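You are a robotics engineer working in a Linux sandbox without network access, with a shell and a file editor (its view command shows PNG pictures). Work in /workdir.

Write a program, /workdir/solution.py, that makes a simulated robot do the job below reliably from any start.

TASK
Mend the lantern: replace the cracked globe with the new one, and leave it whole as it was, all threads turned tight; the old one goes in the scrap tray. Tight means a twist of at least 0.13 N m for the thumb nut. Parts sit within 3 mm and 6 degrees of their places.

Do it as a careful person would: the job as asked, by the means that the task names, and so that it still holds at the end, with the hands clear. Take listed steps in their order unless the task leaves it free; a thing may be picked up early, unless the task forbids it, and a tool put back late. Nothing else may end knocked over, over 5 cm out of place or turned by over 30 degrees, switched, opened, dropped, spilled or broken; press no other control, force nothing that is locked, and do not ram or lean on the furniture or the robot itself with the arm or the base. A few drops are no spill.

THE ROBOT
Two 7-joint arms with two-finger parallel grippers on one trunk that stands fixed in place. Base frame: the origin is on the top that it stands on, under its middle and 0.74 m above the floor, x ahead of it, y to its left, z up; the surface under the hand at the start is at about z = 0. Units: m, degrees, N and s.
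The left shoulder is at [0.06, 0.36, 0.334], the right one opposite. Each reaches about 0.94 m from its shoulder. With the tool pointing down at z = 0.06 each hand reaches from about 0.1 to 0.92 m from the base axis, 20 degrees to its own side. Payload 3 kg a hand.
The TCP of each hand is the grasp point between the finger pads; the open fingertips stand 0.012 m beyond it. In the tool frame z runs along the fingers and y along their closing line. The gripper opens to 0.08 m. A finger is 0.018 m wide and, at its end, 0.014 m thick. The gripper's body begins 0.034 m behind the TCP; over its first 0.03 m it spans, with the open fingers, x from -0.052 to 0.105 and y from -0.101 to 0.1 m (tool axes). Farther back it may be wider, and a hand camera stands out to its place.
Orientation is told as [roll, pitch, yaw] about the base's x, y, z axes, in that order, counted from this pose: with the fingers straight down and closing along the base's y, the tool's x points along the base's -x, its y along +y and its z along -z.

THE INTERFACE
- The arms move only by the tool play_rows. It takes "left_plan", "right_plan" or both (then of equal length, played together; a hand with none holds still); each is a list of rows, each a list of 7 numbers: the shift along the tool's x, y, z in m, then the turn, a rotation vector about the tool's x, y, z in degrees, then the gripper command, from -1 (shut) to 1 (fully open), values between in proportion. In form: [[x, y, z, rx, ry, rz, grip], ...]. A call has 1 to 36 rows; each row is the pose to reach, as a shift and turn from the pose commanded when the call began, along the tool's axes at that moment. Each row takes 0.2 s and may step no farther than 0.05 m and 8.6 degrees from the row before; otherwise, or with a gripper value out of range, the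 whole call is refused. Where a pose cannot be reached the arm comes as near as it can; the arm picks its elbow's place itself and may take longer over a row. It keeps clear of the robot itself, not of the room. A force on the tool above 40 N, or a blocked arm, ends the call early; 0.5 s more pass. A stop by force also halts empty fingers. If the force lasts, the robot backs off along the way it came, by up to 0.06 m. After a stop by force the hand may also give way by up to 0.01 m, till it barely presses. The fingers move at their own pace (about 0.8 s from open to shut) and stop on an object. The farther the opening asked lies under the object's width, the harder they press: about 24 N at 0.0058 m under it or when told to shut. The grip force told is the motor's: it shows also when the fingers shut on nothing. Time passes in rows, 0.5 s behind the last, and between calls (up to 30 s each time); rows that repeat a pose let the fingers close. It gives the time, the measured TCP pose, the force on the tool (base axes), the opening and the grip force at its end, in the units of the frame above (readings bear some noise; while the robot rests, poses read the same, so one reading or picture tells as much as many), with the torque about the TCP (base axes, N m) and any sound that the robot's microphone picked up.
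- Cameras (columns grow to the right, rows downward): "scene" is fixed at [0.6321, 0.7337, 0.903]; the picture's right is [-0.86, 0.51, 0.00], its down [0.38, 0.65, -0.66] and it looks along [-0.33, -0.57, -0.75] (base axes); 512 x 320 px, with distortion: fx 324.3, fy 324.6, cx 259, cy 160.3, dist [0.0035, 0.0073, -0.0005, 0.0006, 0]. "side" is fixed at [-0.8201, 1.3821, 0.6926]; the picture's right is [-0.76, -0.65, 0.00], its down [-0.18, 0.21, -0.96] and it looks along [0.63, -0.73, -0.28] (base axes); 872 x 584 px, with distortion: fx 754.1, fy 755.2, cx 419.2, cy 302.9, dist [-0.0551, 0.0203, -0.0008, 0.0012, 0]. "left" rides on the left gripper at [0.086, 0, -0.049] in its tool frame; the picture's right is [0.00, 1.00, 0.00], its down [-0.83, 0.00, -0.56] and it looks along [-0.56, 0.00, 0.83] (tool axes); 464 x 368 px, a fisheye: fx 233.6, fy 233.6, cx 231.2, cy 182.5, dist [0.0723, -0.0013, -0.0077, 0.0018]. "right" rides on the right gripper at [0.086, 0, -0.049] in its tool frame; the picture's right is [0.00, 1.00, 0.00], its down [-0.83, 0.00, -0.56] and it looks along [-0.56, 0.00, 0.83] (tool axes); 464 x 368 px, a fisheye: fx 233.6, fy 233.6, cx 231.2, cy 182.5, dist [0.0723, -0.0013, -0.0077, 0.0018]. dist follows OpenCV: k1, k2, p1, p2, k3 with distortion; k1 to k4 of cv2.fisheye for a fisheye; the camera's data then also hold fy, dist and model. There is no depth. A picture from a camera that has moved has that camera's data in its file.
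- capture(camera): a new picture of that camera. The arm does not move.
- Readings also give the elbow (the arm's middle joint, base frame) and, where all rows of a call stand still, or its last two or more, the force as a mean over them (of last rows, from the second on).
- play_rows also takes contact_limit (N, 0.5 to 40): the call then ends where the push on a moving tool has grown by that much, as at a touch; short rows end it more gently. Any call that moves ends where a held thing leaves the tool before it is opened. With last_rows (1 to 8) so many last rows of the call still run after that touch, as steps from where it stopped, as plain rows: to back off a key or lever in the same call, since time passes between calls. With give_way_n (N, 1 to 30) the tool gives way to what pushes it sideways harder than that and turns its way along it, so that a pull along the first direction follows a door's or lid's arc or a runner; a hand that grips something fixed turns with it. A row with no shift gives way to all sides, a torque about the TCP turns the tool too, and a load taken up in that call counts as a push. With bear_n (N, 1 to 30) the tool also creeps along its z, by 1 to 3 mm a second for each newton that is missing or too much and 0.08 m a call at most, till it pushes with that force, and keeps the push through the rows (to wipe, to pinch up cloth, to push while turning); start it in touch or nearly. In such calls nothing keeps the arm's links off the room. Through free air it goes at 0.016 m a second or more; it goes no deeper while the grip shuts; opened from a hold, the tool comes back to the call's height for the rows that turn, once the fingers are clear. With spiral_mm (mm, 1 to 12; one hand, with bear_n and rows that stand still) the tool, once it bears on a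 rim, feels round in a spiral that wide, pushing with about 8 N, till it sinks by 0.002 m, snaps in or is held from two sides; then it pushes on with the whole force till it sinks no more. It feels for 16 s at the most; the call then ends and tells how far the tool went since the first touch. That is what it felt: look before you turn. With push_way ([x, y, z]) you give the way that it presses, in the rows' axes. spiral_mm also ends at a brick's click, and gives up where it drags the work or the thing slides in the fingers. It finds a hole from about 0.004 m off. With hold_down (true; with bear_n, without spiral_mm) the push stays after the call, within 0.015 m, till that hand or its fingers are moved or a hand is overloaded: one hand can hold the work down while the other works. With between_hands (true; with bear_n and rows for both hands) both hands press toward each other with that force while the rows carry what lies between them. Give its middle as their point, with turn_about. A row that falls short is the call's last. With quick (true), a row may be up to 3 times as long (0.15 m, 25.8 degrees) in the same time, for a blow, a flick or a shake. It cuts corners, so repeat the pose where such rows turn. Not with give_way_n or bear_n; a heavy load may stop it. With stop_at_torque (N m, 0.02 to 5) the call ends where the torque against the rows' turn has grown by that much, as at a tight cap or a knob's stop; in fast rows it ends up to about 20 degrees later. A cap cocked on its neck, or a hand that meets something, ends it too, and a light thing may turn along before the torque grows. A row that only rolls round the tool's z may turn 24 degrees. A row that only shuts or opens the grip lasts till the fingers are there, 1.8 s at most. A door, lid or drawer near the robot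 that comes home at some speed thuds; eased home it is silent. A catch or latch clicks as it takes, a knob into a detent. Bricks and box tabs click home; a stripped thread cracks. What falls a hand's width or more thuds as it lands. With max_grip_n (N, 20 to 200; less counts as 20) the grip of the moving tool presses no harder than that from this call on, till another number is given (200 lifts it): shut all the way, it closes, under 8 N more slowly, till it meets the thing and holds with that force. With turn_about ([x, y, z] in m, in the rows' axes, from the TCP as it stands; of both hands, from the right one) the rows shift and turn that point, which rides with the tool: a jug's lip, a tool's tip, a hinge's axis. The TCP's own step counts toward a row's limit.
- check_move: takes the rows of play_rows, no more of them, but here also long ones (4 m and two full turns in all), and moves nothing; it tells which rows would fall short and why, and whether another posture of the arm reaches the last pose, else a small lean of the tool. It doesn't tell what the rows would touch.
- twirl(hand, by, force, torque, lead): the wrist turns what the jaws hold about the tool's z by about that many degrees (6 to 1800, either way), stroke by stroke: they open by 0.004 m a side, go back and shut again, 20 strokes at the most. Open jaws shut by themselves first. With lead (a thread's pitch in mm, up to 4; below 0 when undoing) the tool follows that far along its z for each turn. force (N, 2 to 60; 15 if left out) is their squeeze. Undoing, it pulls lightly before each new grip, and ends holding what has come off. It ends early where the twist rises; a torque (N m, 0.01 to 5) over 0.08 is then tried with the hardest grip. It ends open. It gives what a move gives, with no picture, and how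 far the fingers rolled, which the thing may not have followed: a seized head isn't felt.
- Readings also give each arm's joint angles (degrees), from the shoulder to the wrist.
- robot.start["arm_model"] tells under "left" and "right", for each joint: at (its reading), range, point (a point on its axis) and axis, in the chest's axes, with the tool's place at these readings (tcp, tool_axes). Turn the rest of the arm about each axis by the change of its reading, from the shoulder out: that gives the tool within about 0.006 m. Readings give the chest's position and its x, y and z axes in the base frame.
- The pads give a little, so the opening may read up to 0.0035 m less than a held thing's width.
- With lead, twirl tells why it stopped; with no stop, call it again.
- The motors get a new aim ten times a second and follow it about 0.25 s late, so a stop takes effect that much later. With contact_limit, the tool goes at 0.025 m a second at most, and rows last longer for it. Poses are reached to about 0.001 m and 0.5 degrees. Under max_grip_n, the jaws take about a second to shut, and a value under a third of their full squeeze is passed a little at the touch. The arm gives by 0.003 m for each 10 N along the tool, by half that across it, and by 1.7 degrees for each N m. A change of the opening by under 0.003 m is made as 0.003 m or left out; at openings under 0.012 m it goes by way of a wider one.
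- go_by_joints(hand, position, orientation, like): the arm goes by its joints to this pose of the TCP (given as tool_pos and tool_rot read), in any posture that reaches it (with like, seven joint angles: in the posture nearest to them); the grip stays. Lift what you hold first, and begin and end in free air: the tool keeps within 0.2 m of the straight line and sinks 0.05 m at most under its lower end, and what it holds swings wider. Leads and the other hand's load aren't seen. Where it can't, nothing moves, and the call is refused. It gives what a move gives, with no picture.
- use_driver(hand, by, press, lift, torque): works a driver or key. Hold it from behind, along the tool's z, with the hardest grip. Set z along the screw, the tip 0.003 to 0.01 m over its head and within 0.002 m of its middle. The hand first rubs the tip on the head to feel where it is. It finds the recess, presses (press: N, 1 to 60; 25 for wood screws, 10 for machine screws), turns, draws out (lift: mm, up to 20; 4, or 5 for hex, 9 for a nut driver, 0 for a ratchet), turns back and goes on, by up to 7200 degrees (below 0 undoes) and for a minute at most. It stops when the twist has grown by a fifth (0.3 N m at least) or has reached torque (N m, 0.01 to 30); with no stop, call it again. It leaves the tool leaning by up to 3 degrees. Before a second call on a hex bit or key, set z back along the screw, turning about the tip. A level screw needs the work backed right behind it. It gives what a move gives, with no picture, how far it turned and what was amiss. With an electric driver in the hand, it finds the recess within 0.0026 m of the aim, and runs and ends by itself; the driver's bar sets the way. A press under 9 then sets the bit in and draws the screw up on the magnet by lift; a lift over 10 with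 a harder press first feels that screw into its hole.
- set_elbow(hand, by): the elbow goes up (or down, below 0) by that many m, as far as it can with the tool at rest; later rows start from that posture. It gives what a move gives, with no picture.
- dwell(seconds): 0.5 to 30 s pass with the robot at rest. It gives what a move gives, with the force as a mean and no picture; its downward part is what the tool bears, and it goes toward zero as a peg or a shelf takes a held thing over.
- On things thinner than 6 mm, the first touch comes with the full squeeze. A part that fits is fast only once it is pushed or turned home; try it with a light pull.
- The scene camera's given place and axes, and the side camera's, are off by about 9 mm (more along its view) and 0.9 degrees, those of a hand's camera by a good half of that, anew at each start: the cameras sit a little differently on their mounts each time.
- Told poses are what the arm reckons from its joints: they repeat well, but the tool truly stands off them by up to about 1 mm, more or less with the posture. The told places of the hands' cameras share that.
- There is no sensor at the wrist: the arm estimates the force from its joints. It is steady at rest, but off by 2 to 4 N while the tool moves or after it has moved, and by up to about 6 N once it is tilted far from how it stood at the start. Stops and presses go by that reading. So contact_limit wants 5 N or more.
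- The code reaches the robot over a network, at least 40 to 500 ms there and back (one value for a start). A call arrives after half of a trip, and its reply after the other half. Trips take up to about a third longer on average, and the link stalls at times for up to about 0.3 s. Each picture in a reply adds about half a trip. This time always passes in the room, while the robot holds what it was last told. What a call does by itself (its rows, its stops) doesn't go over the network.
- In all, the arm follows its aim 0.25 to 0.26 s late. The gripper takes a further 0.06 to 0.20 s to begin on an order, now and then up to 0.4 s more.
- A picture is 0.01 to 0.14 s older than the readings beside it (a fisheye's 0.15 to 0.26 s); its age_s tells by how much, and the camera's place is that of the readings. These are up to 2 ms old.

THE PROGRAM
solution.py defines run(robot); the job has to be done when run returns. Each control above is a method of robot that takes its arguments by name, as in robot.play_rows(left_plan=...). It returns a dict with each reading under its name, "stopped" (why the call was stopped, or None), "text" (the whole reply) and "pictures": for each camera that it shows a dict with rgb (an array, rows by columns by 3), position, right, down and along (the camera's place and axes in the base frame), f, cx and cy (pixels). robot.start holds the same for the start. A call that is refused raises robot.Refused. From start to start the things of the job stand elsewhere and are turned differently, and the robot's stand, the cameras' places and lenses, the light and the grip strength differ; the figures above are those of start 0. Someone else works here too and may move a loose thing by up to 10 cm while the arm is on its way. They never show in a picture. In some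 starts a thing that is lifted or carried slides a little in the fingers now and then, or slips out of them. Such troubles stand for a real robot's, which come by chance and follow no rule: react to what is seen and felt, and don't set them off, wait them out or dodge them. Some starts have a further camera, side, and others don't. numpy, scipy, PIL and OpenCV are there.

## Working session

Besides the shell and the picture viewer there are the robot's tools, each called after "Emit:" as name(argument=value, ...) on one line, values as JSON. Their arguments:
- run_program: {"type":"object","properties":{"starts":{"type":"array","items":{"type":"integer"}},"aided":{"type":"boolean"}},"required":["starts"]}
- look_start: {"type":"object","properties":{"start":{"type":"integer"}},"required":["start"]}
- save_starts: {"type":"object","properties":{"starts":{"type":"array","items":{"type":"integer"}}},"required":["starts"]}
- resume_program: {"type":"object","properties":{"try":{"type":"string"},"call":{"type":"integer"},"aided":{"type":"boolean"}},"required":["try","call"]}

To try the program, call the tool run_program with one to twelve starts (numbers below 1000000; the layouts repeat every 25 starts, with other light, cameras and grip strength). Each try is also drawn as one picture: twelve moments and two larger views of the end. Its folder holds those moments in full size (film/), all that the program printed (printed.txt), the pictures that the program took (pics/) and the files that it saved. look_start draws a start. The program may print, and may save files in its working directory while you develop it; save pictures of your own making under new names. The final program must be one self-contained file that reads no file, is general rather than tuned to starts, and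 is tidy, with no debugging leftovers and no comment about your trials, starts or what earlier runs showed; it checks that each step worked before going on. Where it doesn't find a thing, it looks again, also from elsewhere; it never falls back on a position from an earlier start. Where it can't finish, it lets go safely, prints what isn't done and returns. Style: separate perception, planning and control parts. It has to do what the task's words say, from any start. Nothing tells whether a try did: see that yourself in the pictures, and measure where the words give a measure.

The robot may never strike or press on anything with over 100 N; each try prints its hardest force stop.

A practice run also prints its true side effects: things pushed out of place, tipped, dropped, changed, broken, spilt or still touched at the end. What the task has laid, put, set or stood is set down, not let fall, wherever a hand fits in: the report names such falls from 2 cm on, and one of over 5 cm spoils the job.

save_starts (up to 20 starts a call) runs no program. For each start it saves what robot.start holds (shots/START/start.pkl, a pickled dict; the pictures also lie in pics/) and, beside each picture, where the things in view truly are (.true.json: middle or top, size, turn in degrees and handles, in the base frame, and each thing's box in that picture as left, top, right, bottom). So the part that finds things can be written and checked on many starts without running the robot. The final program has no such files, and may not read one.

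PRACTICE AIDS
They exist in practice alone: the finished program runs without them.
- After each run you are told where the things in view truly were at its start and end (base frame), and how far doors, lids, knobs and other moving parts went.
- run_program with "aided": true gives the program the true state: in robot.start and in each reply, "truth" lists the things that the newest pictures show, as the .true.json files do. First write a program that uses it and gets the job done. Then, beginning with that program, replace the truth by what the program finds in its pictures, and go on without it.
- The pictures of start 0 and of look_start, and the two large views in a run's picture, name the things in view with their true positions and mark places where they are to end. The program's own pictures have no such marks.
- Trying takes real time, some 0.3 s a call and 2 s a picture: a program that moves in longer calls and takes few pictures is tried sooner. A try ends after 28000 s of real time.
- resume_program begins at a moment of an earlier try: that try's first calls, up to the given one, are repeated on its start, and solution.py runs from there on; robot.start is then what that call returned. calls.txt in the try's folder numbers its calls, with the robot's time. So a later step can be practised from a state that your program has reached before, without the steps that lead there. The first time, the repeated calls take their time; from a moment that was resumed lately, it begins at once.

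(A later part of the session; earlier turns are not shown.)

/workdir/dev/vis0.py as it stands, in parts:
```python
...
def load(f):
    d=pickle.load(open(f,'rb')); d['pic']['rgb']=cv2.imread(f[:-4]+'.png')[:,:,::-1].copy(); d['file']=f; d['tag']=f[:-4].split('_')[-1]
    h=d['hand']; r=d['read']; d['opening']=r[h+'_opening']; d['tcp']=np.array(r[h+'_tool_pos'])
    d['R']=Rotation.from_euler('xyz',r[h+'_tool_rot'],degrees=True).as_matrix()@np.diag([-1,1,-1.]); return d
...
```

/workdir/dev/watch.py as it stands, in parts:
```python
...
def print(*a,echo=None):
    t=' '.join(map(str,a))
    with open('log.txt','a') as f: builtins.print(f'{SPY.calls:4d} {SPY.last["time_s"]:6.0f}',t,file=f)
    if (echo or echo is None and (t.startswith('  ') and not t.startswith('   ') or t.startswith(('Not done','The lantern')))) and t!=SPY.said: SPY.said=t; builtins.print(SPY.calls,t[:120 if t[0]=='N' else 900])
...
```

Emit:
run_program(starts=[301,308,314,315,316,317,318,319,321,322,323,324], aided=true)

```text
start 301: the program ran to its end; ended at 971 s after 602 calls; force stops 0; side effects: none; picture: runs/056_start301/film.png
truly, at the start (base frame, m): lantern base middle [0.216, 0.091, 0.095], turned -98.0 degrees; new globe middle [0.098, -0.007, 0.035], turned -36.0 degrees; lantern reflector middle [0.217, 0.093, 0.126], turned -98.0 degrees; wire guard middle [0.217, 0.093, 0.101], turned -98.0 degrees; lantern hood middle [0.217, 0.093, 0.158], turned -98.0 degrees; thumb nut middle [0.217, 0.093, 0.186], turned -98.0 degrees; cracked globe middle [0.217, 0.093, 0.087], turned -98.0 degrees; lamp scrap top [0.314, -0.241, 0.004], turned -102.0 degrees; spare globes box middle [0.65, -0.1, 0.045], turned -89.0 degrees; leaflet middle [0.526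, 0.433, 0.133], turned -78.0 degrees; lamp cells box middle [0.65, -0.34, 0.035], turned -92.0 degrees; scrap tray middle [0.314, -0.241, 0.018], turned -102.0 degrees
truly, at the end (base frame, m): lantern base middle [0.211, 0.098, 0.095], turned -96.0 degrees; new globe middle [0.212, 0.101, 0.087], turned -45.0 degrees; lantern reflector middle [0.211, 0.101, 0.125], turned -96.0 degrees; wire guard middle [0.211, 0.101, 0.101], turned -97.0 degrees; lantern hood middle [0.211, 0.101, 0.158], turned -97.0 degrees; thumb nut middle [0.211, 0.101, 0.186], turned 107.0 degrees; cracked globe middle [0.31, -0.24, 0.039], turned -87.0 degrees; lamp scrap top [0.314, -0.241, 0.004], turned -102.0 degrees
594   the thumb nut took a twist of 0.30 N m
599     tight -45 from base -87.0 nut 143.0 rel 230.0 z 0.193 to base -96.0 nut 107.0 rel 203.0 z 0.186
602 The lantern is mended.

start 308: the program ran to its end; ended at 1529 s after 1084 calls; force stops 0; side effects: none; picture: runs/056_start308/film.png
truly, at the start (base frame, m): lantern base middle [0.022, 0.207, 0.095], turned -79.0 degrees; new globe middle [0.184, 0.235, 0.035], turned 46.0 degrees; wire guard middle [0.022, 0.21, 0.101], turned -79.0 degrees; lantern hood middle [0.022, 0.21, 0.158], turned -79.0 degrees; thumb nut middle [0.022, 0.21, 0.186], turned -79.0 degrees; cracked globe middle [0.022, 0.21, 0.087], turned -79.0 degrees; lamp scrap top [0.175, 0.032, 0.004], turned -174.0 degrees; leaflet middle [0.407, 0.547, 0.133], turned -78.0 degrees; spare globes box middle [0.55, 0.0, 0.045], turned -89.0 degrees; lamp cells box middle [0.55, -0.24, 0.035], turned -92.0 degrees
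truly, at the end (base frame, m): lantern base middle [0.019, 0.198, 0.095], turned -70.0 degrees; new globe middle [0.017, 0.201, 0.087], turned -2.0 degrees; lantern reflector middle [0.017, 0.201, 0.125], turned -57.0 degrees; wire guard middle [0.017, 0.201, 0.1], turned -71.0 degrees; lantern hood middle [0.017, 0.201, 0.158], turned -114.0 degrees; thumb nut middle [0.018, 0.201, 0.186], turned 131.0 degrees; cracked globe middle [0.174, 0.027, 0.039], turned -83.0 degrees; lamp scrap top [0.175, 0.032, 0.004], turned -174.0 degrees
609   the right hand did not get there: stopped in row 4 (right hand): the held thing left the tool; the commanded pose is now the measured one
1075   the thumb nut took a twist of 0.16 N m
1080     tight -54 from base -67.0 nut 176.0 rel 243.0 z 0.193 to base -70.0 nut 131.0 rel 201.0 z 0.186
1084 The lantern is mended.

start 314: the program ran to its end; ended at 1005 s after 621 calls; force stops 0; side effects: none; picture: runs/056_start314/film.png
truly, at the start (base frame, m): lantern base middle [0.125, 0.143, 0.095], turned -97.0 degrees; new globe middle [0.141, -0.032, 0.035], turned -145.0 degrees; lantern reflector middle [0.125, 0.146, 0.126], turned -97.0 degrees; wire guard middle [0.125, 0.146, 0.101], turned -97.0 degrees; lantern hood middle [0.125, 0.146, 0.158], turned -97.0 degrees; thumb nut middle [0.125, 0.146, 0.186], turned -97.0 degrees; cracked globe middle [0.125, 0.146, 0.087], turned -97.0 degrees; lamp scrap top [0.255, -0.236, 0.004], turned -101.0 degrees; leaflet middle [0.444, 0.378, 0.133], turned -94.0 degrees; spare globes box middle [0.6, -0.15, 0.045], turned -89.0 degrees
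truly, at the end (base frame, m): lantern base middle [0.122, 0.138, 0.095], turned -94.0 degrees; new globe middle [0.122, 0.14, 0.087], turned 177.0 degrees; lantern reflector middle [0.122, 0.14, 0.125], turned -154.0 degrees; wire guard middle [0.122, 0.14, 0.1], turned -95.0 degrees; lantern hood middle [0.123, 0.141, 0.158], turned -125.0 degrees; thumb nut middle [0.123, 0.141, 0.186], turned 164.0 degrees; cracked globe middle [0.252, -0.233, 0.039], turned 95.0 degrees; lamp scrap top [0.255, -0.236, 0.004], turned -101.0 degrees
612   the thumb nut took a twist of 0.18 N m
617     tight -54 from base -86.0 nut -151.0 rel 295.0 z 0.193 to base -94.0 nut 164.0 rel 258.0 z 0.186
621 The lantern is mended.

start 315: the program ran to its end; ended at 1512 s after 928 calls; force stops 0; side effects: none; picture: runs/056_start315/film.png
truly, at the start (base frame, m): lantern base middle [0.047, 0.186, 0.095], turned -103.0 degrees; new globe middle [0.225, 0.073, 0.035], turned 104.0 degrees; wire guard middle [0.048, 0.188, 0.101], turned -103.0 degrees; lantern hood middle [0.048, 0.188, 0.158], turned -103.0 degrees; thumb nut middle [0.048, 0.188, 0.186], turned -103.0 degrees; cracked globe middle [0.048, 0.188, 0.087], turned -103.0 degrees; lamp scrap top [0.13, -0.183, 0.004], turned -71.0 degrees; leaflet middle [0.467, 0.325, 0.133], turned -74.0 degrees; lamp cells box middle [0.55, -0.29, 0.035], turned -92.0 degrees; spare globes box middle [0.55, -0.05, 0.045], turned -89.0 degrees
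truly, at the end (base frame, m): lantern base middle [0.043, 0.191, 0.095], turned -95.0 degrees; new globe middle [0.043, 0.194, 0.087], turned 99.0 degrees; lantern reflector middle [0.043, 0.194, 0.125], turned 144.0 degrees; wire guard middle [0.043, 0.194, 0.1], turned -100.0 degrees; lantern hood middle [0.043, 0.194, 0.158], turned -100.0 degrees; thumb nut middle [0.043, 0.194, 0.186], turned -180.0 degrees; cracked globe middle [0.127, -0.185, 0.039], turned -90.0 degrees; lamp scrap top [0.13, -0.183, 0.004], turned -71.0 degrees
522   the thumb nut has been moved
918   the thumb nut took a twist of 0.23 N m
923     tight -45 from base -90.0 nut -130.0 rel 320.0 z 0.193 to base -95.0 nut -180.0 rel 275.0 z 0.186
928 The lantern is mended.

start 316: the program ran to its end; ended at 972 s after 639 calls; force stops 0; side effects: none; picture: runs/056_start316/film.png
truly, at the start (base frame, m): lantern base middle [0.131, -0.125, 0.095], turned -84.0 degrees; new globe middle [0.358, -0.354, 0.035], turned 97.0 degrees; lantern reflector middle [0.131, -0.122, 0.126], turned -84.0 degrees; wire guard middle [0.131, -0.122, 0.101], turned -84.0 degrees; lantern hood middle [0.131, -0.122, 0.158], turned -84.0 degrees; thumb nut middle [0.131, -0.122, 0.186], turned -84.0 degrees; cracked globe middle [0.131, -0.122, 0.087], turned -84.0 degrees; lamp scrap top [0.143, -0.551, 0.004], turned -125.0 degrees; leaflet middle [0.504, 0.167, 0.133], turned -71.0 degrees; scrap tray middle [0.143, -0.551, 0.018], turned -125.0 degrees
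truly, at the end (base frame, m): lantern base middle [0.133, -0.117, 0.095], turned -83.0 degrees; new globe middle [0.132, -0.114, 0.087], turned 26.0 degrees; lantern reflector middle [0.132, -0.114, 0.125], turned -113.0 degrees; wire guard middle [0.132, -0.114, 0.101], turned -83.0 degrees; lantern hood middle [0.133, -0.115, 0.158], turned -84.0 degrees; thumb nut middle [0.132, -0.114, 0.186], turned 136.0 degrees; cracked globe middle [0.145, -0.551, 0.039], turned -87.0 degrees; lamp scrap top [0.143, -0.551, 0.004], turned -125.0 degrees; scrap tray middle [0.143, -0.551, 0.018], turned -125.0 degrees
392   the thumb nut has been moved
523   the way of the left hand is not free
630   the thumb nut took a twist of 0.35 N m
635     tight -45 from base -77.0 nut -4.0 rel 73.0 z 0.188 to base -83.0 nut 136.0 rel 219.0 z 0.186
639 The lantern is mended.

start 317: the program ran to its end; ended at 1150 s after 637 calls; force stops 0; side effects: none; picture: runs/056_start317/film.png
truly, at the start (base frame, m): lantern base middle [0.191, 0.092, 0.095], turned -56.0 degrees; new globe middle [0.217, 0.228, 0.035], turned -72.0 degrees; lantern reflector middle [0.189, 0.094, 0.126], turned -56.0 degrees; wire guard middle [0.189, 0.094, 0.101], turned -56.0 degrees; lantern hood middle [0.189, 0.094, 0.158], turned -56.0 degrees; thumb nut middle [0.189, 0.094, 0.186], turned -56.0 degrees; cracked globe middle [0.189, 0.094, 0.087], turned -56.0 degrees; lamp scrap top [0.16, -0.065, 0.004], turned -173.0 degrees; leaflet middle [0.437, 0.522, 0.133], turned -70.0 degrees; spare globes box middle [0.6, -0.05, 0.045], turned -89.0 degrees; lamp cells box middle [0.6, -0.29, 0.035], turned -92.0 degrees
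truly, at the end (base frame, m): lantern base middle [0.186, 0.088, 0.095], turned -65.0 degrees; new globe middle [0.185, 0.091, 0.087], turned 112.0 degrees; lantern reflector middle [0.185, 0.091, 0.125], turned -80.0 degrees; wire guard middle [0.185, 0.091, 0.1], turned -70.0 degrees; lantern hood middle [0.185, 0.091, 0.158], turned -73.0 degrees; thumb nut middle [0.185, 0.091, 0.186], turned 155.0 degrees; cracked globe middle [0.155, -0.059, 0.039], turned -81.0 degrees; lamp scrap top [0.16, -0.065, 0.004], turned -173.0 degrees
259   the right hand did not get there: stopped in row 9 (right hand): the held thing left the tool; the commanded pose is now the measured one
628   the thumb nut took a twist of 0.26 N m
633     tight -63 from base -51.0 nut -143.0 rel 268.0 z 0.193 to base -65.0 nut 155.0 rel 220.0 z 0.186
637 The lantern is mended.

start 318: the program ran to its end; ended at 3308 s after 1488 calls; force stops 0; side effects: lamp globe on the floor; picture: runs/056_start318/film.png
truly, at the start (base frame, m): lantern base middle [0.17, 0.196, 0.095], turned -94.0 degrees; new globe middle [0.029, 0.105, 0.035], turned -114.0 degrees; lantern reflector middle [0.17, 0.199, 0.126], turned -94.0 degrees; wire guard middle [0.17, 0.199, 0.101], turned -94.0 degrees; lantern hood middle [0.17, 0.199, 0.158], turned -94.0 degrees; thumb nut middle [0.17, 0.199, 0.186], turned -94.0 degrees; cracked globe middle [0.17, 0.199, 0.087], turned -94.0 degrees; lamp scrap top [0.142, -0.061, 0.004], turned -105.0 degrees; leaflet middle [0.432, 0.428, 0.133], turned -109.0 degrees; spare globes box middle [0.55, -0.1, 0.045], turned -89.0 degrees
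truly, at the end (base frame, m): lantern base middle [0.17, 0.196, 0.095], turned -94.0 degrees; new globe middle [0.078, -1.157, -0.712], turned -20.0 degrees; lantern reflector middle [0.17, 0.199, 0.126], turned -94.0 degrees; wire guard middle [0.17, 0.199, 0.101], turned -94.0 degrees; lantern hood middle [0.17, 0.199, 0.158], turned -94.0 degrees; thumb nut middle [0.17, 0.199, 0.186], turned -94.0 degrees; cracked globe middle [0.17, 0.199, 0.087], turned -94.0 degrees; lamp scrap top [0.142, -0.061, 0.004], turned -105.0 degrees
50   the right hand did not get there: stopped in row 5 (right hand): the held thing left the tool; the commanded pose is now the measured one
125   the left hand did not get there: stopped in row 4 (left hand): the held thing left the tool; the commanded pose is now the measured one
139   the left arm did not get to its posture: False
181   the new globe has slipped out of the fingers
232   the left arm did not get to its posture: False
298   the new globe is nowhere to be seen
339   the left arm did not get to its posture: False
376   the new globe is nowhere to be seen
1488 Not done: look for the new globe; move the new globe aside; undo the thumb nut; take off the thumb nut; take off the hoo

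start 319: the program ran to its end; ended at 1370 s after 954 calls; force stops 0; side effects: none; picture: runs/056_start319/film.png
truly, at the start (base frame, m): lantern base middle [0.097, 0.191, 0.095], turned -74.0 degrees; new globe middle [0.201, 0.206, 0.035], turned -13.0 degrees; lantern reflector middle [0.096, 0.194, 0.126], turned -74.0 degrees; wire guard middle [0.096, 0.194, 0.101], turned -74.0 degrees; lantern hood middle [0.096, 0.194, 0.158], turned -74.0 degrees; thumb nut middle [0.096, 0.194, 0.186], turned -74.0 degrees; cracked globe middle [0.096, 0.194, 0.087], turned -74.0 degrees; lamp scrap top [0.108, -0.139, 0.004], turned -116.0 degrees; leaflet middle [0.421, 0.51, 0.133], turned -90.0 degrees; spare globes box middle [0.55, -0.05, 0.045], turned -89.0 degrees
truly, at the end (base frame, m): lantern base middle [0.094, 0.2, 0.095], turned -77.0 degrees; new globe middle [0.093, 0.203, 0.087], turned -24.0 degrees; lantern reflector middle [0.093, 0.203, 0.125], turned -47.0 degrees; wire guard middle [0.093, 0.203, 0.1], turned -76.0 degrees; lantern hood middle [0.093, 0.203, 0.158], turned -77.0 degrees; thumb nut middle [0.093, 0.203, 0.186], turned 96.0 degrees; cracked globe middle [0.104, -0.138, 0.039], turned 24.0 degrees; lamp scrap top [0.108, -0.139, 0.004], turned -116.0 degrees
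944   the thumb nut took a twist of 0.21 N m
949     tight -63 from base -66.0 nut 160.0 rel 226.0 z 0.193 to base -77.0 nut 96.0 rel 173.0 z 0.186
954 The lantern is mended.

start 321: the program ran to its end; ended at 1163 s after 780 calls; force stops 0; side effects: none; picture: runs/056_start321/film.png
truly, at the start (base frame, m): lantern base middle [0.108, -0.189, 0.095], turned -111.0 degrees; new globe middle [0.242, -0.384, 0.035], turned -29.0 degrees; lantern reflector middle [0.109, -0.186, 0.126], turned -111.0 degrees; wire guard middle [0.109, -0.186, 0.101], turned -111.0 degrees; lantern hood middle [0.109, -0.186, 0.158], turned -111.0 degrees; thumb nut middle [0.109, -0.186, 0.186], turned -111.0 degrees; cracked globe middle [0.109, -0.186, 0.087], turned -111.0 degrees; lamp scrap top [0.26, -0.557, 0.004], turned -110.0 degrees; leaflet middle [0.558, 0.109, 0.133], turned -83.0 degrees; scrap tray middle [0.26, -0.557, 0.018], turned -110.0 degrees
truly, at the end (base frame, m): lantern base middle [0.108, -0.193, 0.095], turned -108.0 degrees; new globe middle [0.109, -0.191, 0.087], turned -35.0 degrees; lantern reflector middle [0.109, -0.191, 0.125], turned -127.0 degrees; wire guard middle [0.109, -0.191, 0.1], turned -122.0 degrees; lantern hood middle [0.109, -0.191, 0.158], turned -123.0 degrees; thumb nut middle [0.109, -0.191, 0.186], turned 133.0 degrees; cracked globe middle [0.262, -0.561, 0.039], turned -150.0 degrees; lamp scrap top [0.26, -0.557, 0.004], turned -110.0 degrees; line spool middle [0.26, 0.92, 0.029], turned -90.0 degrees
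771   the thumb nut took a twist of 0.14 N m
776     tight -54 from base -105.0 nut -176.0 rel 289.0 z 0.193 to base -108.0 nut 133.0 rel 241.0 z 0.186
780 The lantern is mended.

start 322: the program ran to its end; ended at 1016 s after 720 calls; force stops 0; side effects: none; picture: runs/056_start322/film.png
truly, at the start (base frame, m): lantern base middle [0.237, 0.213, 0.095], turned -145.0 degrees; new globe middle [0.077, 0.229, 0.035], turned -170.0 degrees; lantern reflector middle [0.239, 0.215, 0.126], turned -145.0 degrees; wire guard middle [0.239, 0.215, 0.101], turned -145.0 degrees; lantern hood middle [0.239, 0.215, 0.158], turned -145.0 degrees; thumb nut middle [0.239, 0.215, 0.186], turned -145.0 degrees; cracked globe middle [0.239, 0.215, 0.087], turned -145.0 degrees; lamp scrap top [0.168, -0.078, 0.004], turned -66.0 degrees; lamp cells box middle [0.6, -0.29, 0.035], turned -92.0 degrees
truly, at the end (base frame, m): lantern base middle [0.238, 0.21, 0.095], turned -149.0 degrees; new globe middle [0.24, 0.211, 0.087], turned -177.0 degrees; lantern reflector middle [0.24, 0.212, 0.125], turned -135.0 degrees; wire guard middle [0.24, 0.211, 0.1], turned -154.0 degrees; lantern hood middle [0.24, 0.211, 0.158], turned -150.0 degrees; thumb nut middle [0.24, 0.212, 0.186], turned 117.0 degrees; cracked globe middle [0.163, -0.079, 0.039], turned -128.0 degrees; lamp scrap top [0.168, -0.078, 0.004], turned -66.0 degrees
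49   the fingers met something on their way to the new globe
712   the thumb nut took a twist of 0.17 N m
717     tight -54 from base -143.0 nut 167.0 rel 310.0 z 0.193 to base -149.0 nut 117.0 rel 266.0 z 0.186
720 The lantern is mended.

start 323: the program ran to its end; ended at 1030 s after 665 calls; force stops 0; side effects: none; picture: runs/056_start323/film.png
truly, at the start (base frame, m): lantern base middle [0.153, -0.111, 0.095], turned -27.0 degrees; new globe middle [0.292, 0.059, 0.035], turned -11.0 degrees; lantern reflector middle [0.15, -0.11, 0.126], turned -27.0 degrees; wire guard middle [0.15, -0.11, 0.101], turned -27.0 degrees; lantern hood middle [0.15, -0.11, 0.158], turned -27.0 degrees; thumb nut middle [0.15, -0.11, 0.186], turned -27.0 degrees; cracked globe middle [0.15, -0.11, 0.087], turned -27.0 degrees; lamp scrap top [0.304, -0.312, 0.004], turned -126.0 degrees; leaflet middle [0.619, 0.228, 0.133], turned -88.0 degrees; spare globes box middle [0.65, -0.2, 0.045], turned -89.0 degrees; scrap tray middle [0.304, -0.312, 0.018], turned -126.0 degrees; lamp cells box middle [0.65, -0.44, 0.035], turned -92.0 degrees
truly, at the end (base frame, m): lantern base middle [0.152, -0.112, 0.095], turned -38.0 degrees; new globe middle [0.15, -0.11, 0.087], turned -11.0 degrees; lantern reflector middle [0.15, -0.109, 0.125], turned -8.0 degrees; wire guard middle [0.15, -0.11, 0.101], turned -39.0 degrees; lantern hood middle [0.15, -0.11, 0.158], turned -39.0 degrees; thumb nut middle [0.15, -0.11, 0.186], turned -138.0 degrees; cracked globe middle [0.304, -0.314, 0.039], turned -7.0 degrees; lamp scrap top [0.304, -0.312, 0.004], turned -126.0 degrees
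656   the thumb nut took a twist of 0.29 N m
661     tight -108 from base -22.0 nut -100.0 rel 282.0 z 0.193 to base -38.0 nut -138.0 rel 260.0 z 0.186
665 The lantern is mended.

start 324: the program ran to its end; ended at 945 s after 660 calls; force stops 0; side effects: none; picture: runs/056_start324/film.png
truly, at the start (base frame, m): lantern base middle [0.257, 0.194, 0.095], turned -121.0 degrees; new globe middle [0.102, 0.216, 0.035], turned 10.0 degrees; lantern reflector middle [0.259, 0.197, 0.126], turned -121.0 degrees; wire guard middle [0.259, 0.197, 0.101], turned -121.0 degrees; lantern hood middle [0.259, 0.197, 0.158], turned -121.0 degrees; thumb nut middle [0.259, 0.197, 0.186], turned -121.0 degrees; cracked globe middle [0.259, 0.197, 0.087], turned -121.0 degrees; lamp scrap top [0.171, 0.008, 0.004], turned -92.0 degrees; leaflet middle [0.486, 0.481, 0.133], turned -84.0 degrees; spare globes box middle [0.55, 0.0, 0.045], turned -89.0 degrees; lamp cells box middle [0.55, -0.24, 0.035], turned -92.0 degrees
truly, at the end (base frame, m): lantern base middle [0.259, 0.188, 0.095], turned -132.0 degrees; new globe middle [0.261, 0.189, 0.087], turned -55.0 degrees; wire guard middle [0.261, 0.19, 0.101], turned -132.0 degrees; lantern hood middle [0.261, 0.189, 0.158], turned -101.0 degrees; thumb nut middle [0.261, 0.19, 0.186], turned 89.0 degrees; cracked globe middle [0.174, 0.007, 0.039], turned -126.0 degrees; lamp scrap top [0.171, 0.008, 0.004], turned -92.0 degrees
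652   the thumb nut took a twist of 0.29 N m
657     tight -54 from base -112.0 nut 135.0 rel 247.0 z 0.193 to base -132.0 nut 89.0 rel 221.0 z 0.186
660 The lantern is mended.
```

```bash
cd /workdir; awk '$1<=200' runs/056_start318/log.txt | grep -vE "_survey" | cut -c1-175 | head -75
```

```text
   0      0 find the things and mend the lantern
  35     69     spots {'new globe': [0.3, 0.12], 'cracked globe': [0.27, -0.18], 'guard': [0.21, 0.45], 'hood': [0.51, 0.12], 'thumb nut': [0.42, -0.06]}
  35     69 move the new globe aside
  35     69      right tilt 0 hd 105.0 goal [0.3  0.12 0.  ] merit -0.2
  44    118       find p009_r_look new globe 1 shift [2.0, 1.7, -0.6] q 0.49 top 0.49 err [-0.1, 1.2]
  46    122       find p010_r_look new globe 1 shift [0.0, 0.3, 0.1] q 0.72 top 0.72 err [-0.1, 1.5]
  49    130       shut new globe 55.9
  49    130      carry high True turn 0.0 goal [0.3  0.12 0.  ]
  50    130       [stop] play_rows stopped in row 5 (right hand): the held thing left the tool; the commanded pose is now the measured one
  50    132   the right hand did not get there: stopped in row 5 (right hand): the held thing left the tool; the commanded pose is now the measured one
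  52    138      recovered; missing ['new globe'] load None
  52    138 look for the new globe
  55    141       [truth] p011_r_seek new globe off [-105.9, 15.5, -7.0] tilt 90
  60    151       [truth] p012_r_seek new globe off [-105.9, 15.5, -7.0] tilt 90
  60    151       fallen p012_r_seek new globe fine 2 0.11 [0.055, 0.055, -0.0] [10.0, -0.0] true [-0.077, 0.122, 0.028] 90
  60    151       fallen p012_r_seek new globe fine 2 0.12 [0.0, 0.076, -0.0] [90.0, 94.0] true [-0.077, 0.122, 0.028] 90
  96    227       [truth] p021_l_seek new globe off [-105.9, 15.5, -7.0] tilt 90
 107    253       [truth] p022_l_seek new globe off [-105.9, 15.5, -7.0] tilt 90
 107    253       fallen p022_l_seek new globe fine 2 0.25 [-0.087, 0.123, 0.0] [19.0, 0.0] true [-0.077, 0.122, 0.028] 90
 107    253       fallen p022_l_seek new globe fine 2 0.59 [-0.078, 0.123, -0.001] [167.0, 90.0] true [-0.077, 0.122, 0.028] 90
 107    253 stand the new globe up
 107    253      left tilt 0 hd 76.62332317702848 goal [0.33 0.03 0.  ] merit -0.6
 117    278       [truth] p023_l_look new globe off [0.7, -0.6, -7.0] tilt 90
 117    278       fallen p023_l_look new globe fine 1 0.25 [-0.064, 0.107, 0.0] [30.0, -0.0] true [-0.077, 0.122, 0.028] 90
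 117    278       fallen p023_l_look new globe fine 1 0.68 [-0.077, 0.124, -0.0] [-14.0, 90.0] true [-0.077, 0.122, 0.028] 90
 119    281       [truth] p024_l_look new globe off [-0.2, -1.5, -7.0] tilt 90
 119    281       fallen p024_l_look new globe fine 1 0.22 [-0.091, 0.104, 0.001] [3.0, 0.0] true [-0.077, 0.122, 0.028] 90
 119    281       fallen p024_l_look new globe fine 1 0.73 [-0.078, 0.123, -0.0] [-14.0, 90.0] true [-0.077, 0.122, 0.028] 90
 124    291       shut new globe 69.2
 124    291      carry high False turn -30.0 goal [0.33 0.03 0.  ]
 125    291       [stop] play_rows stopped in row 4 (left hand): the held thing left the tool; the commanded pose is now the measured one
 125    293   the left hand did not get there: stopped in row 4 (left hand): the held thing left the tool; the commanded pose is now the measured one
 127    302       [stop] play_rows stopped in row 29 (left hand): the force on the tool changed by as much as was asked; the commanded pose now l
 129    318      recovered; missing ['new globe'] load None
 129    318 look for the new globe
 131    320       [truth] p025_l_seek new globe off [-8.2, 5.9, -7.0] tilt 90
 139    340   the left arm did not get to its posture: False
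 146    354       [truth] p026_l_seek new globe off [-8.2, 5.9, -7.0] tilt 90
 146    354       fallen p026_l_seek new globe fine 2 0.25 [-0.079, 0.127, -0.0] [-12.0, 0.0] true [-0.086, 0.129, 0.028] 90
 146    354       fallen p026_l_seek new globe fine 2 0.59 [-0.087, 0.13, -0.002] [167.0, 90.0] true [-0.086, 0.129, 0.028] 90
 146    354 stand the new globe up
 146    354      left tilt 0 hd 76.6248196808015 goal [0.33 0.   0.  ] merit -1.6
 152    367       [truth] p027_l_look new globe off [0.8, -1.0, -7.0] tilt 90
 152    367       fallen p027_l_look new globe fine 1 0.21 [-0.074, 0.111, 0.001] [62.0, -0.0] true [-0.086, 0.129, 0.028] 90
 152    367       fallen p027_l_look new globe fine 1 0.67 [-0.087, 0.131, -0.001] [-14.0, 90.0] true [-0.086, 0.129, 0.028] 90
 154    371       [truth] p028_l_look new globe off [0.5, -1.8, -7.0] tilt 90
 154    371       fallen p028_l_look new globe fine 1 0.17 [-0.1, 0.111, 0.001] [-4.0, -0.0] true [-0.086, 0.129, 0.028] 90
 154    371       fallen p028_l_look new globe fine 1 0.72 [-0.087, 0.13, -0.0] [-14.0, 90.0] true [-0.086, 0.129, 0.028] 90
 157    378       shut new globe 69.2
 157    378      carry high False turn 60.0 goal [0.33 0.   0.  ]
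 160    387       [stop] play_rows stopped in row 12 (left hand): the force on the tool changed by as much as was asked; the commanded pose now l
 160    391       sink gap -0.4 off [-0.1, -0.3, -0.4] force [1.4 2.8 1.7]
 163    396 look for the new globe
 165    398       [truth] p029_l_seek new globe off [1.0, -2.0, -7.0] tilt 90
 168    403       [truth] p030_l_seek new globe off [1.0, -2.0, -7.0] tilt 90
 168    403       fallen p030_l_seek new globe fine 2 0.31 [0.337, 0.006, -0.0] [22.0, -0.0] true [0.331, -0.002, 0.028] 90
 168    403       fallen p030_l_seek new globe fine 2 0.60 [0.33, -0.001, -0.002] [47.0, 90.0] true [0.331, -0.002, 0.028] 90
 168    403 stand the new globe up
 168    403      left tilt -23 hd 46.507084638574874 goal [0.3  0.12 0.  ] merit 4.5
 172    418       [truth] p031_l_look new globe off [0.8, -1.5, -7.0] tilt 90
 172    418       fallen p031_l_look new globe fine 1 0.39 [0.338, 0.003, 0.0] [-8.0, -0.0] true [0.331, -0.002, 0.028] 90
 172    418       fallen p031_l_look new globe fine 1 0.51 [0.33, -0.0, -0.002] [47.0, 90.0] true [0.331, -0.002, 0.028] 90
 174    422       [truth] p032_l_look new globe off [0.7, -1.6, -7.0] tilt 90
 174    422       fallen p032_l_look new globe fine 1 0.31 [0.319, -0.008, -0.001] [-70.0, -0.0] true [0.331, -0.002, 0.028] 90
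 174    422       fallen p032_l_look new globe fine 1 0.53 [0.329, -0.002, -0.002] [47.0, 91.0] true [0.331, -0.002, 0.028] 90
 179    432       shut new globe 54.7
 179    432      carry high False turn 30.0 goal [0.3  0.12 0.  ]
 181    438       [stop] play_rows stopped in row 1 (left hand): the held thing left the tool; the commanded pose is now the measured one
 181    439   the new globe has slipped out of the fingers
 182    439       [stop] play_rows stopped in row 23 (left hand): the force on the tool changed by as much as was asked; the commanded pose now l
 185    459      recovered; missing ['new globe'] load None
 185    459 look for the new globe
 189    465       [truth] p033_l_seek new globe off [-32.0, -18.0, 206.0] tilt 114
 192    470       [truth] p034_l_seek new globe off [19.0, -32.0, 206.0] tilt 114
 192    470       fallen p034_l_seek new globe fine 2 0.02 [0.29, 0.166, 0.0] [21.0, -0.0] true [0.319, 0.088, 0.241] 114
```

```bash
cd /workdir; grep -E " stroke -" runs/056_start323/log.txt | tail -13 | cut -c18-110; awk '$1>=515 && $1<=540' runs/056_start316/log.txt | cut -c1-150 | head -12; awk '$1>=30 && $1<=62' runs/056_start322/log.txt | cut -c1-150 | head -14
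```

```text
 stroke -18 undone 54 twist -0.02 before: base -27.0 nut -44.0 rel 343.0 z 0.186
 stroke -18 undone 36 twist -0.01 before: base -27.0 nut -61.0 rel 326.0 z 0.186
 stroke -18 undone 18 twist -0.01 before: base -27.0 nut -79.0 rel 308.0 z 0.186
 stroke -18 undone 0 twist 0.06 before: base -27.0 nut -82.0 rel 305.0 z 0.186
 stroke -18 undone -18 twist 0.07 before: base -27.0 nut -100.0 rel 287.0 z 0.186
 stroke -9 undone -27 twist 0.02 before: base -29.0 nut -97.0 rel 292.0 z 0.186
 stroke -9 undone -36 twist 0.04 before: base -30.0 nut -90.0 rel 300.0 z 0.186
 stroke -9 undone -45 twist 0.06 before: base -30.0 nut -99.0 rel 291.0 z 0.186
 stroke -18 undone -63 twist 0.01 before: base -31.0 nut -105.0 rel 286.0 z 0.186
 stroke -18 undone -81 twist 0.15 before: base -32.0 nut -121.0 rel 271.0 z 0.186
 stroke -9 undone -90 twist 0.1 before: base -32.0 nut -121.0 rel 271.0 z 0.186
 stroke -9 undone -99 twist 0.1 before: base -35.0 nut -129.0 rel 266.0 z 0.186
 stroke -9 undone -108 twist 0.29 before: base -38.0 nut -138.0 rel 260.0 z 0.186
 521    825       stroke -180 undone 540 twist -0.07 before: base -77.0 nut -4.0 rel 73.0 z 0.188
 523    828   the way of the left hand is not free
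 524    831      recovered; missing [] load None
 524    831 tighten the thumb nut
 524    831      left tilt 0 hd 345.0 goal False merit 7.6
 528    836       find p086_l_look lantern 7 shift [-0.8, 0.0, -0.9] q 0.69 top 0.58 err [0.0, 1.1]
 535    845       find p087_l_stroke lantern 7 shift [1.0, 0.6, -0.2] q 0.58 top 0.44 err [1.0, 1.7]
  35     50       find p008_l_survey lantern 7 shift [240.1, 213.9, -0.5] q 0.44 top 0.38 err [0.7, -0.8]
  35     50       find p008_l_survey tray 1 shift [173.2, -76.4, -1.1] q 0.66 top 0.66 err [5.2, 1.6]
  35     50       find p008_l_survey new globe 1 shift [77.0, 227.9, -0.5] q 0.34 top 0.34 err [-0.0, -1.1]
  35     50     spots {'new globe': [0.33, 0.12], 'cracked globe': [0.24, 0.36], 'guard': [0.21, -0.24], 'hood': [0.12, 0.09], 'thumb nut': [0.36, 0.2
  35     50 move the new globe aside
  35     50      right tilt -25 hd 255.0 goal [0.33 0.12 0.  ] merit -1.6
  45     97       find p009_r_look new globe 1 shift [0.2, 0.6, -1.4] q 0.79 top 0.79 err [0.2, -0.5]
  47    100       find p010_r_look new globe 1 shift [-0.5, -0.3, -0.4] q 0.73 top 0.73 err [-0.4, -0.9]
  49    104   the fingers met something on their way to the new globe
  50    111      recovered; missing [] load None
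  50    111 move the new globe aside
  50    111      right tilt -25 hd 270.0 goal [0.33 0.12 0.  ] merit -2.2
  53    115       find p011_r_look new globe 1 shift [0.1, 0.6, -1.2] q 0.78 top 0.78 err [-0.2, -0.3]
  55    117       find p012_r_look new globe 1 shift [-0.0, -0.5, -0.3] q 0.7 top 0.7 err [-0.2, -0.8]
```

```bash
cd /workdir; python3 - <<'E'
import cv2,numpy as np
r='runs/056_start318/'
ims=[cv2.imread(r+f+'.png') for f in ('p032_l_look','p033_l_seek','p034_l_seek')]
cv2.imwrite('pics/m.png',np.hstack(ims))
E
sed -n '179,187p' runs/056_start318/calls.txt | cut -c1-120; python3 - <<'E'
import pickle
for f in ('p032_l_look','p033_l_seek','p034_l_seek'):
    d=pickle.load(open(f'/workdir/runs/056_start318/{f}.pkl','rb')); r=d['read']
    print({k[5:]:v for k,v in r.items() if k.startswith('left') and 'joint' not in k and 'elbow' not in k},d['truth']['new globe']['centre'])
E
awk '$1>=192 && $1<=300' runs/056_start318/log.txt | grep -E "truth|heard|stop" | cut -c1-120 | head -8
```

```text
179 431.8 s play_rows
180 437.6 s play_rows
181 438.6 s play_rows
182 444.2 s play_rows
183 450.5 s play_rows
184 458.2 s play_rows
185 459.4 s play_rows
186 461.7 s go_by_joints
187 463.6 s go_by_joints
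{'tool_pos': [0.3555, 0.0258, 0.0908], 'tool_rot': [0.1, -23.0, -133.5], 'contact_force': [1.7, 0.8, 0.9], 'torque': [-0.16, 0.08, -0.24], 'opening': 0.08, 'grip_force': 0.0} [0.331, -0.002, 0.028]
{'tool_pos': [0.3001, 0.1202, 0.2602], 'tool_rot': [0.1, 0.2, -150.1], 'contact_force': [1.2, -1.1, -0.1], 'torque': [0.09, 0.08, -0.12], 'opening': 0.0239, 'grip_force': 0.2} [0.268, 0.102, 0.241]
{'tool_pos': [0.3004, 0.1202, 0.2599], 'tool_rot': [-0.1, 0.3, -59.8], 'contact_force': [0.1, 1.3, 0.7], 'torque': [-0.16, 0.01, 0.08], 'opening': 0.0242, 'grip_force': 0.0} [0.319, 0.088, 0.241]
 192    470       [truth] p034_l_seek new globe off [19.0, -32.0, 206.0] tilt 114
 198    484       [truth] p035_r_survey new globe off [-245.0, 694.0, 308.0] tilt 157
 201    491       [truth] p036_r_survey new globe off [-245.0, 694.0, 308.0] tilt 158
 204    496       [truth] p037_r_survey new globe off [-245.0, 694.0, 308.0] tilt 158
 208    502       [truth] p038_r_survey new globe off [-245.0, 694.0, 308.0] tilt 158
 213    514       [truth] p039_l_survey new globe off [144.0, 330.0, 400.0] tilt 149
 217    521       [truth] p040_l_survey new globe off [300.0, 224.0, 400.0] tilt 149
 220    526       [truth] p041_l_survey new globe off [75.0, 32.0, 399.0] tilt 149
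```

View /workdir/pics/m.png

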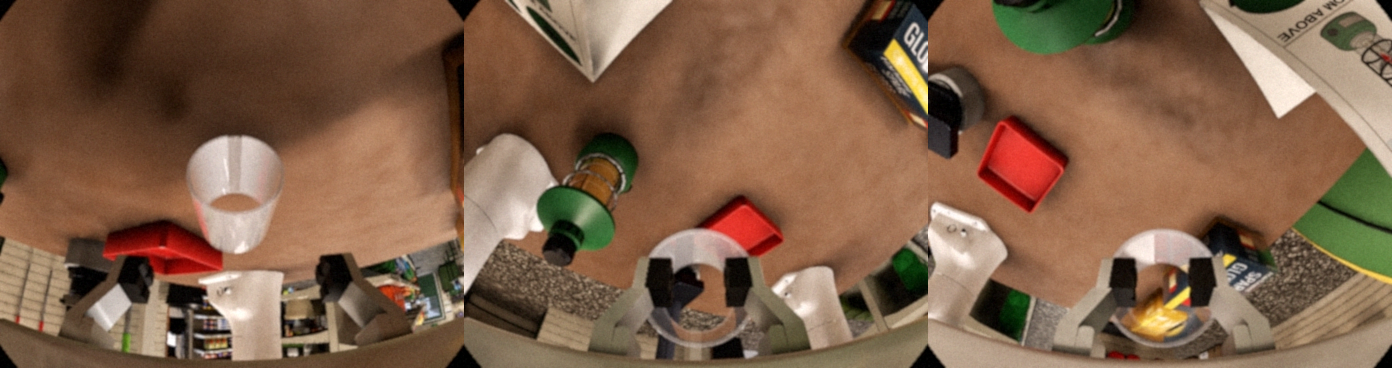

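```bash
cd /workdir; cat build.sh; wc -l src/*.py; cat src/50_control.py
```

```text
#!/bin/bash
# build.sh [dev files...] -> solution.py
cd /workdir; cat src/*.py "$@" > solution.py
    26 src/00_head.py
   121 src/10_things.py
   129 src/20_kinematics.py
    67 src/30_camera.py
   169 src/31_view.py
    91 src/32_map.py
   114 src/33_sight.py
   434 src/40_planning.py
   139 src/50_control.py
   483 src/51_handler.py
   116 src/52_thread.py
   151 src/60_job.py
  2040 total
# ---------------------------------------------------------------- control

class Arm:
    """One arm of the robot: its readings, and moves in the base frame."""

    def __init__(self, robot, hand):
        self.robot, self.hand = robot, hand
        self.grip, self.tilt = 1., 0.
        self.read(robot.start)
        self.aim = self.point, self.axes

    def read(self, reply):
        self.point = np.array(reply[self.hand + '_tool_pos'])
        self.axes = Rotation.from_euler('xyz', reply[self.hand + '_tool_rot'], degrees=True).as_matrix() @ FINGERS_DOWN
        self.joints = np.array(reply[self.hand + '_joint angles'])
        self.force = np.array(reply[self.hand + '_contact_force'])
        self.torque = np.array(reply[self.hand + '_torque'])
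        self.opening = reply[self.hand + '_opening']
        self.stopped = reply.get('stopped') or ('out of reach' in reply['text'] and 'the pose is out of reach')

    @property
    def heading(self):
        return heading_of(self.aim[1])

    def call(self, control, aim=None, **arguments):
        """Use one of the robot's controls. aim is the pose that it should end at, if that is known."""
        try:
            reply = getattr(self.robot, control)(**arguments)
        except self.robot.Refused as refusal:
            raise Trouble(f'{control} was refused: {refusal}') from None
        self.read(reply)
        arrived = (aim and not self.stopped and np.linalg.norm(aim[0] - self.point) < 0.006
                   and np.linalg.norm(aim[1] - self.axes) < 0.04)
        self.aim = aim if arrived else (self.point, self.axes)
        if control == 'go_by_joints' or abs(tilt_of(self.aim[1]) - self.tilt) > 4:
            self.tilt = tilt_of(self.aim[1])
        return reply

    def play(self, poses, **options):
        """Go through these poses, one a row. Tells whether all were played."""
        for first in range(0, len(poses), 36):
            (origin, axes), some = self.aim, poses[first:first + 36]
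            rows = [[*(axes.T @ (point - origin)), *Rotation.from_matrix(axes.T @ turned).as_rotvec(degrees=True), self.grip]
                    for point, turned in some]
            self.call('play_rows', some[-1], **{self.hand + '_plan': np.round(rows, 6).tolist()}, **options)
            if self.stopped:
                return False
        return True

    def path(self, stops, step):
        """Poses along straight lines through the stops. Each is a point with the turn and the pitch up to there."""
        poses = [self.aim]
        for *point, turn, pitch in stops:
            origin, axes = poses[-1]
            self.tilt += pitch
            lean = Rotation.from_matrix(tool_axes(heading_of(axes), self.tilt) @ axes.T)
            count = int(max(np.linalg.norm(point - origin) / step, np.hypot(turn, np.degrees(lean.magnitude())) / 8)) + 1
            if len(stops) == 1 or count > 1 or turn or np.linalg.norm(point - origin) > 0.001:
                poses += [(origin + share * (point - origin),
                           (Rotation.from_euler('z', share * turn, degrees=True) * lean ** share).as_matrix() @ axes)
                          for share in np.arange(1, count + 1) / count]
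        return poses[1:]

    def line(self, point, turn=0., step=0.03):
        return self.path([(*point, turn, 0)], step)

    def move_through(self, stops, step=0.04):
        """Move through free air."""
        if not self.play(self.path(stops, step)) or np.linalg.norm(self.point - stops[-1][:3]) > 0.006:
            raise Trouble(f'the {self.hand} hand did not get there: {self.stopped}')

    def move(self, point, turn=0., step=0.03):
        self.move_through([(*point, turn, 0)], step)

    def feel(self, point, step, limit):
        """Move slowly till a touch. Tells whether the point was reached."""
        return self.play(self.line(point, step=step), contact_limit=limit)

    def settle(self, point):
        """Take out what the joints' friction leaves between the aim and the tool."""
        for _ in range(2):
            if np.linalg.norm(point - self.point) > 0.0005:
                self.play(self.line(self.aim[0] + point - self.point))

        letting_go = self.grip == -1 and opening > 0
        self.grip = float(np.clip(opening / 0.04 - 1, -1, 1))
        self.play([self.aim])
        if letting_go:
            self.aim = self.point, self.aim[1]

    def shut_on(self, part, grasp):
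        width = grasp.width or part.width
        self.set_grip(OPEN * (grasp.ajar < width))
        if self.stopped or abs(self.opening - width) > 0.003:
            raise Trouble(f'the fingers did not get the {part.name}: they are {self.opening:.3f} m apart')

    def open_to(self, opening):
        if abs(self.opening - opening) > 0.003:
            self.set_grip(opening)

    def withdraw(self, opening):
        """Let go with this opening, and go up into free air."""
        self.open_to(opening)
        if self.point[2] < ENTRY_HEIGHT - 0.005:
            self.feel(entry_point(self.aim[0] + LOOK_RISE * UP), 0.005, 15)
        self.open_to(OPEN)

    def go(self, postures):
        """Go through these postures by the joints, in steps so short that the arm keeps to the straight way."""
        for start, goal in zip([self.joints] + postures, postures):
            count = int(np.ceil(np.abs(goal - start).max() / 40 - 0.02))
            for share in np.arange(1, count + 1) / max(count, 1):
                joints = start + share * (goal - start)
                point, axes = tool_pose(self.hand, joints)
                angles = Rotation.from_matrix(axes @ FINGERS_DOWN).as_euler('xyz', degrees=True)
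                self.call('go_by_joints', (point, axes), hand=self.hand, position=point.tolist(),
                          orientation=angles.tolist(), like=joints.tolist())
                astray = np.linalg.norm(np.subtract(*arm_balls(self.hand, [joints, self.joints])[0][:, 9:]), axis=1).max()
                if self.stopped or astray > 0.06:
                    raise Trouble(f'the {self.hand} arm did not get to its posture: {self.stopped}')

    def roll(self, turn):
        """Turn the upright tool on the spot, in long steps."""
        point, axes = self.aim
        turns = np.linspace(0, turn, int(abs(turn) / 22) + 2)[1:]
        if not self.play([(point, axes @ Rotation.from_euler('z', -angle, degrees=True).as_matrix()) for angle in turns]):
            raise Trouble(f'the {self.hand} hand could not turn: {self.stopped}')

    def seek_hole(self):
        """Bear down lightly and feel round till the held part sinks."""
        self.play([self.aim] * 3, bear_n=7, spiral_mm=5, push_way=(self.aim[1].T @ -UP).tolist())

    def capture(self):
        """A picture from the hand's camera, taken once the arm is at rest."""
        time.sleep(0.3)
        return self.robot.capture(camera=self.hand)['pictures'][self.hand]
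```

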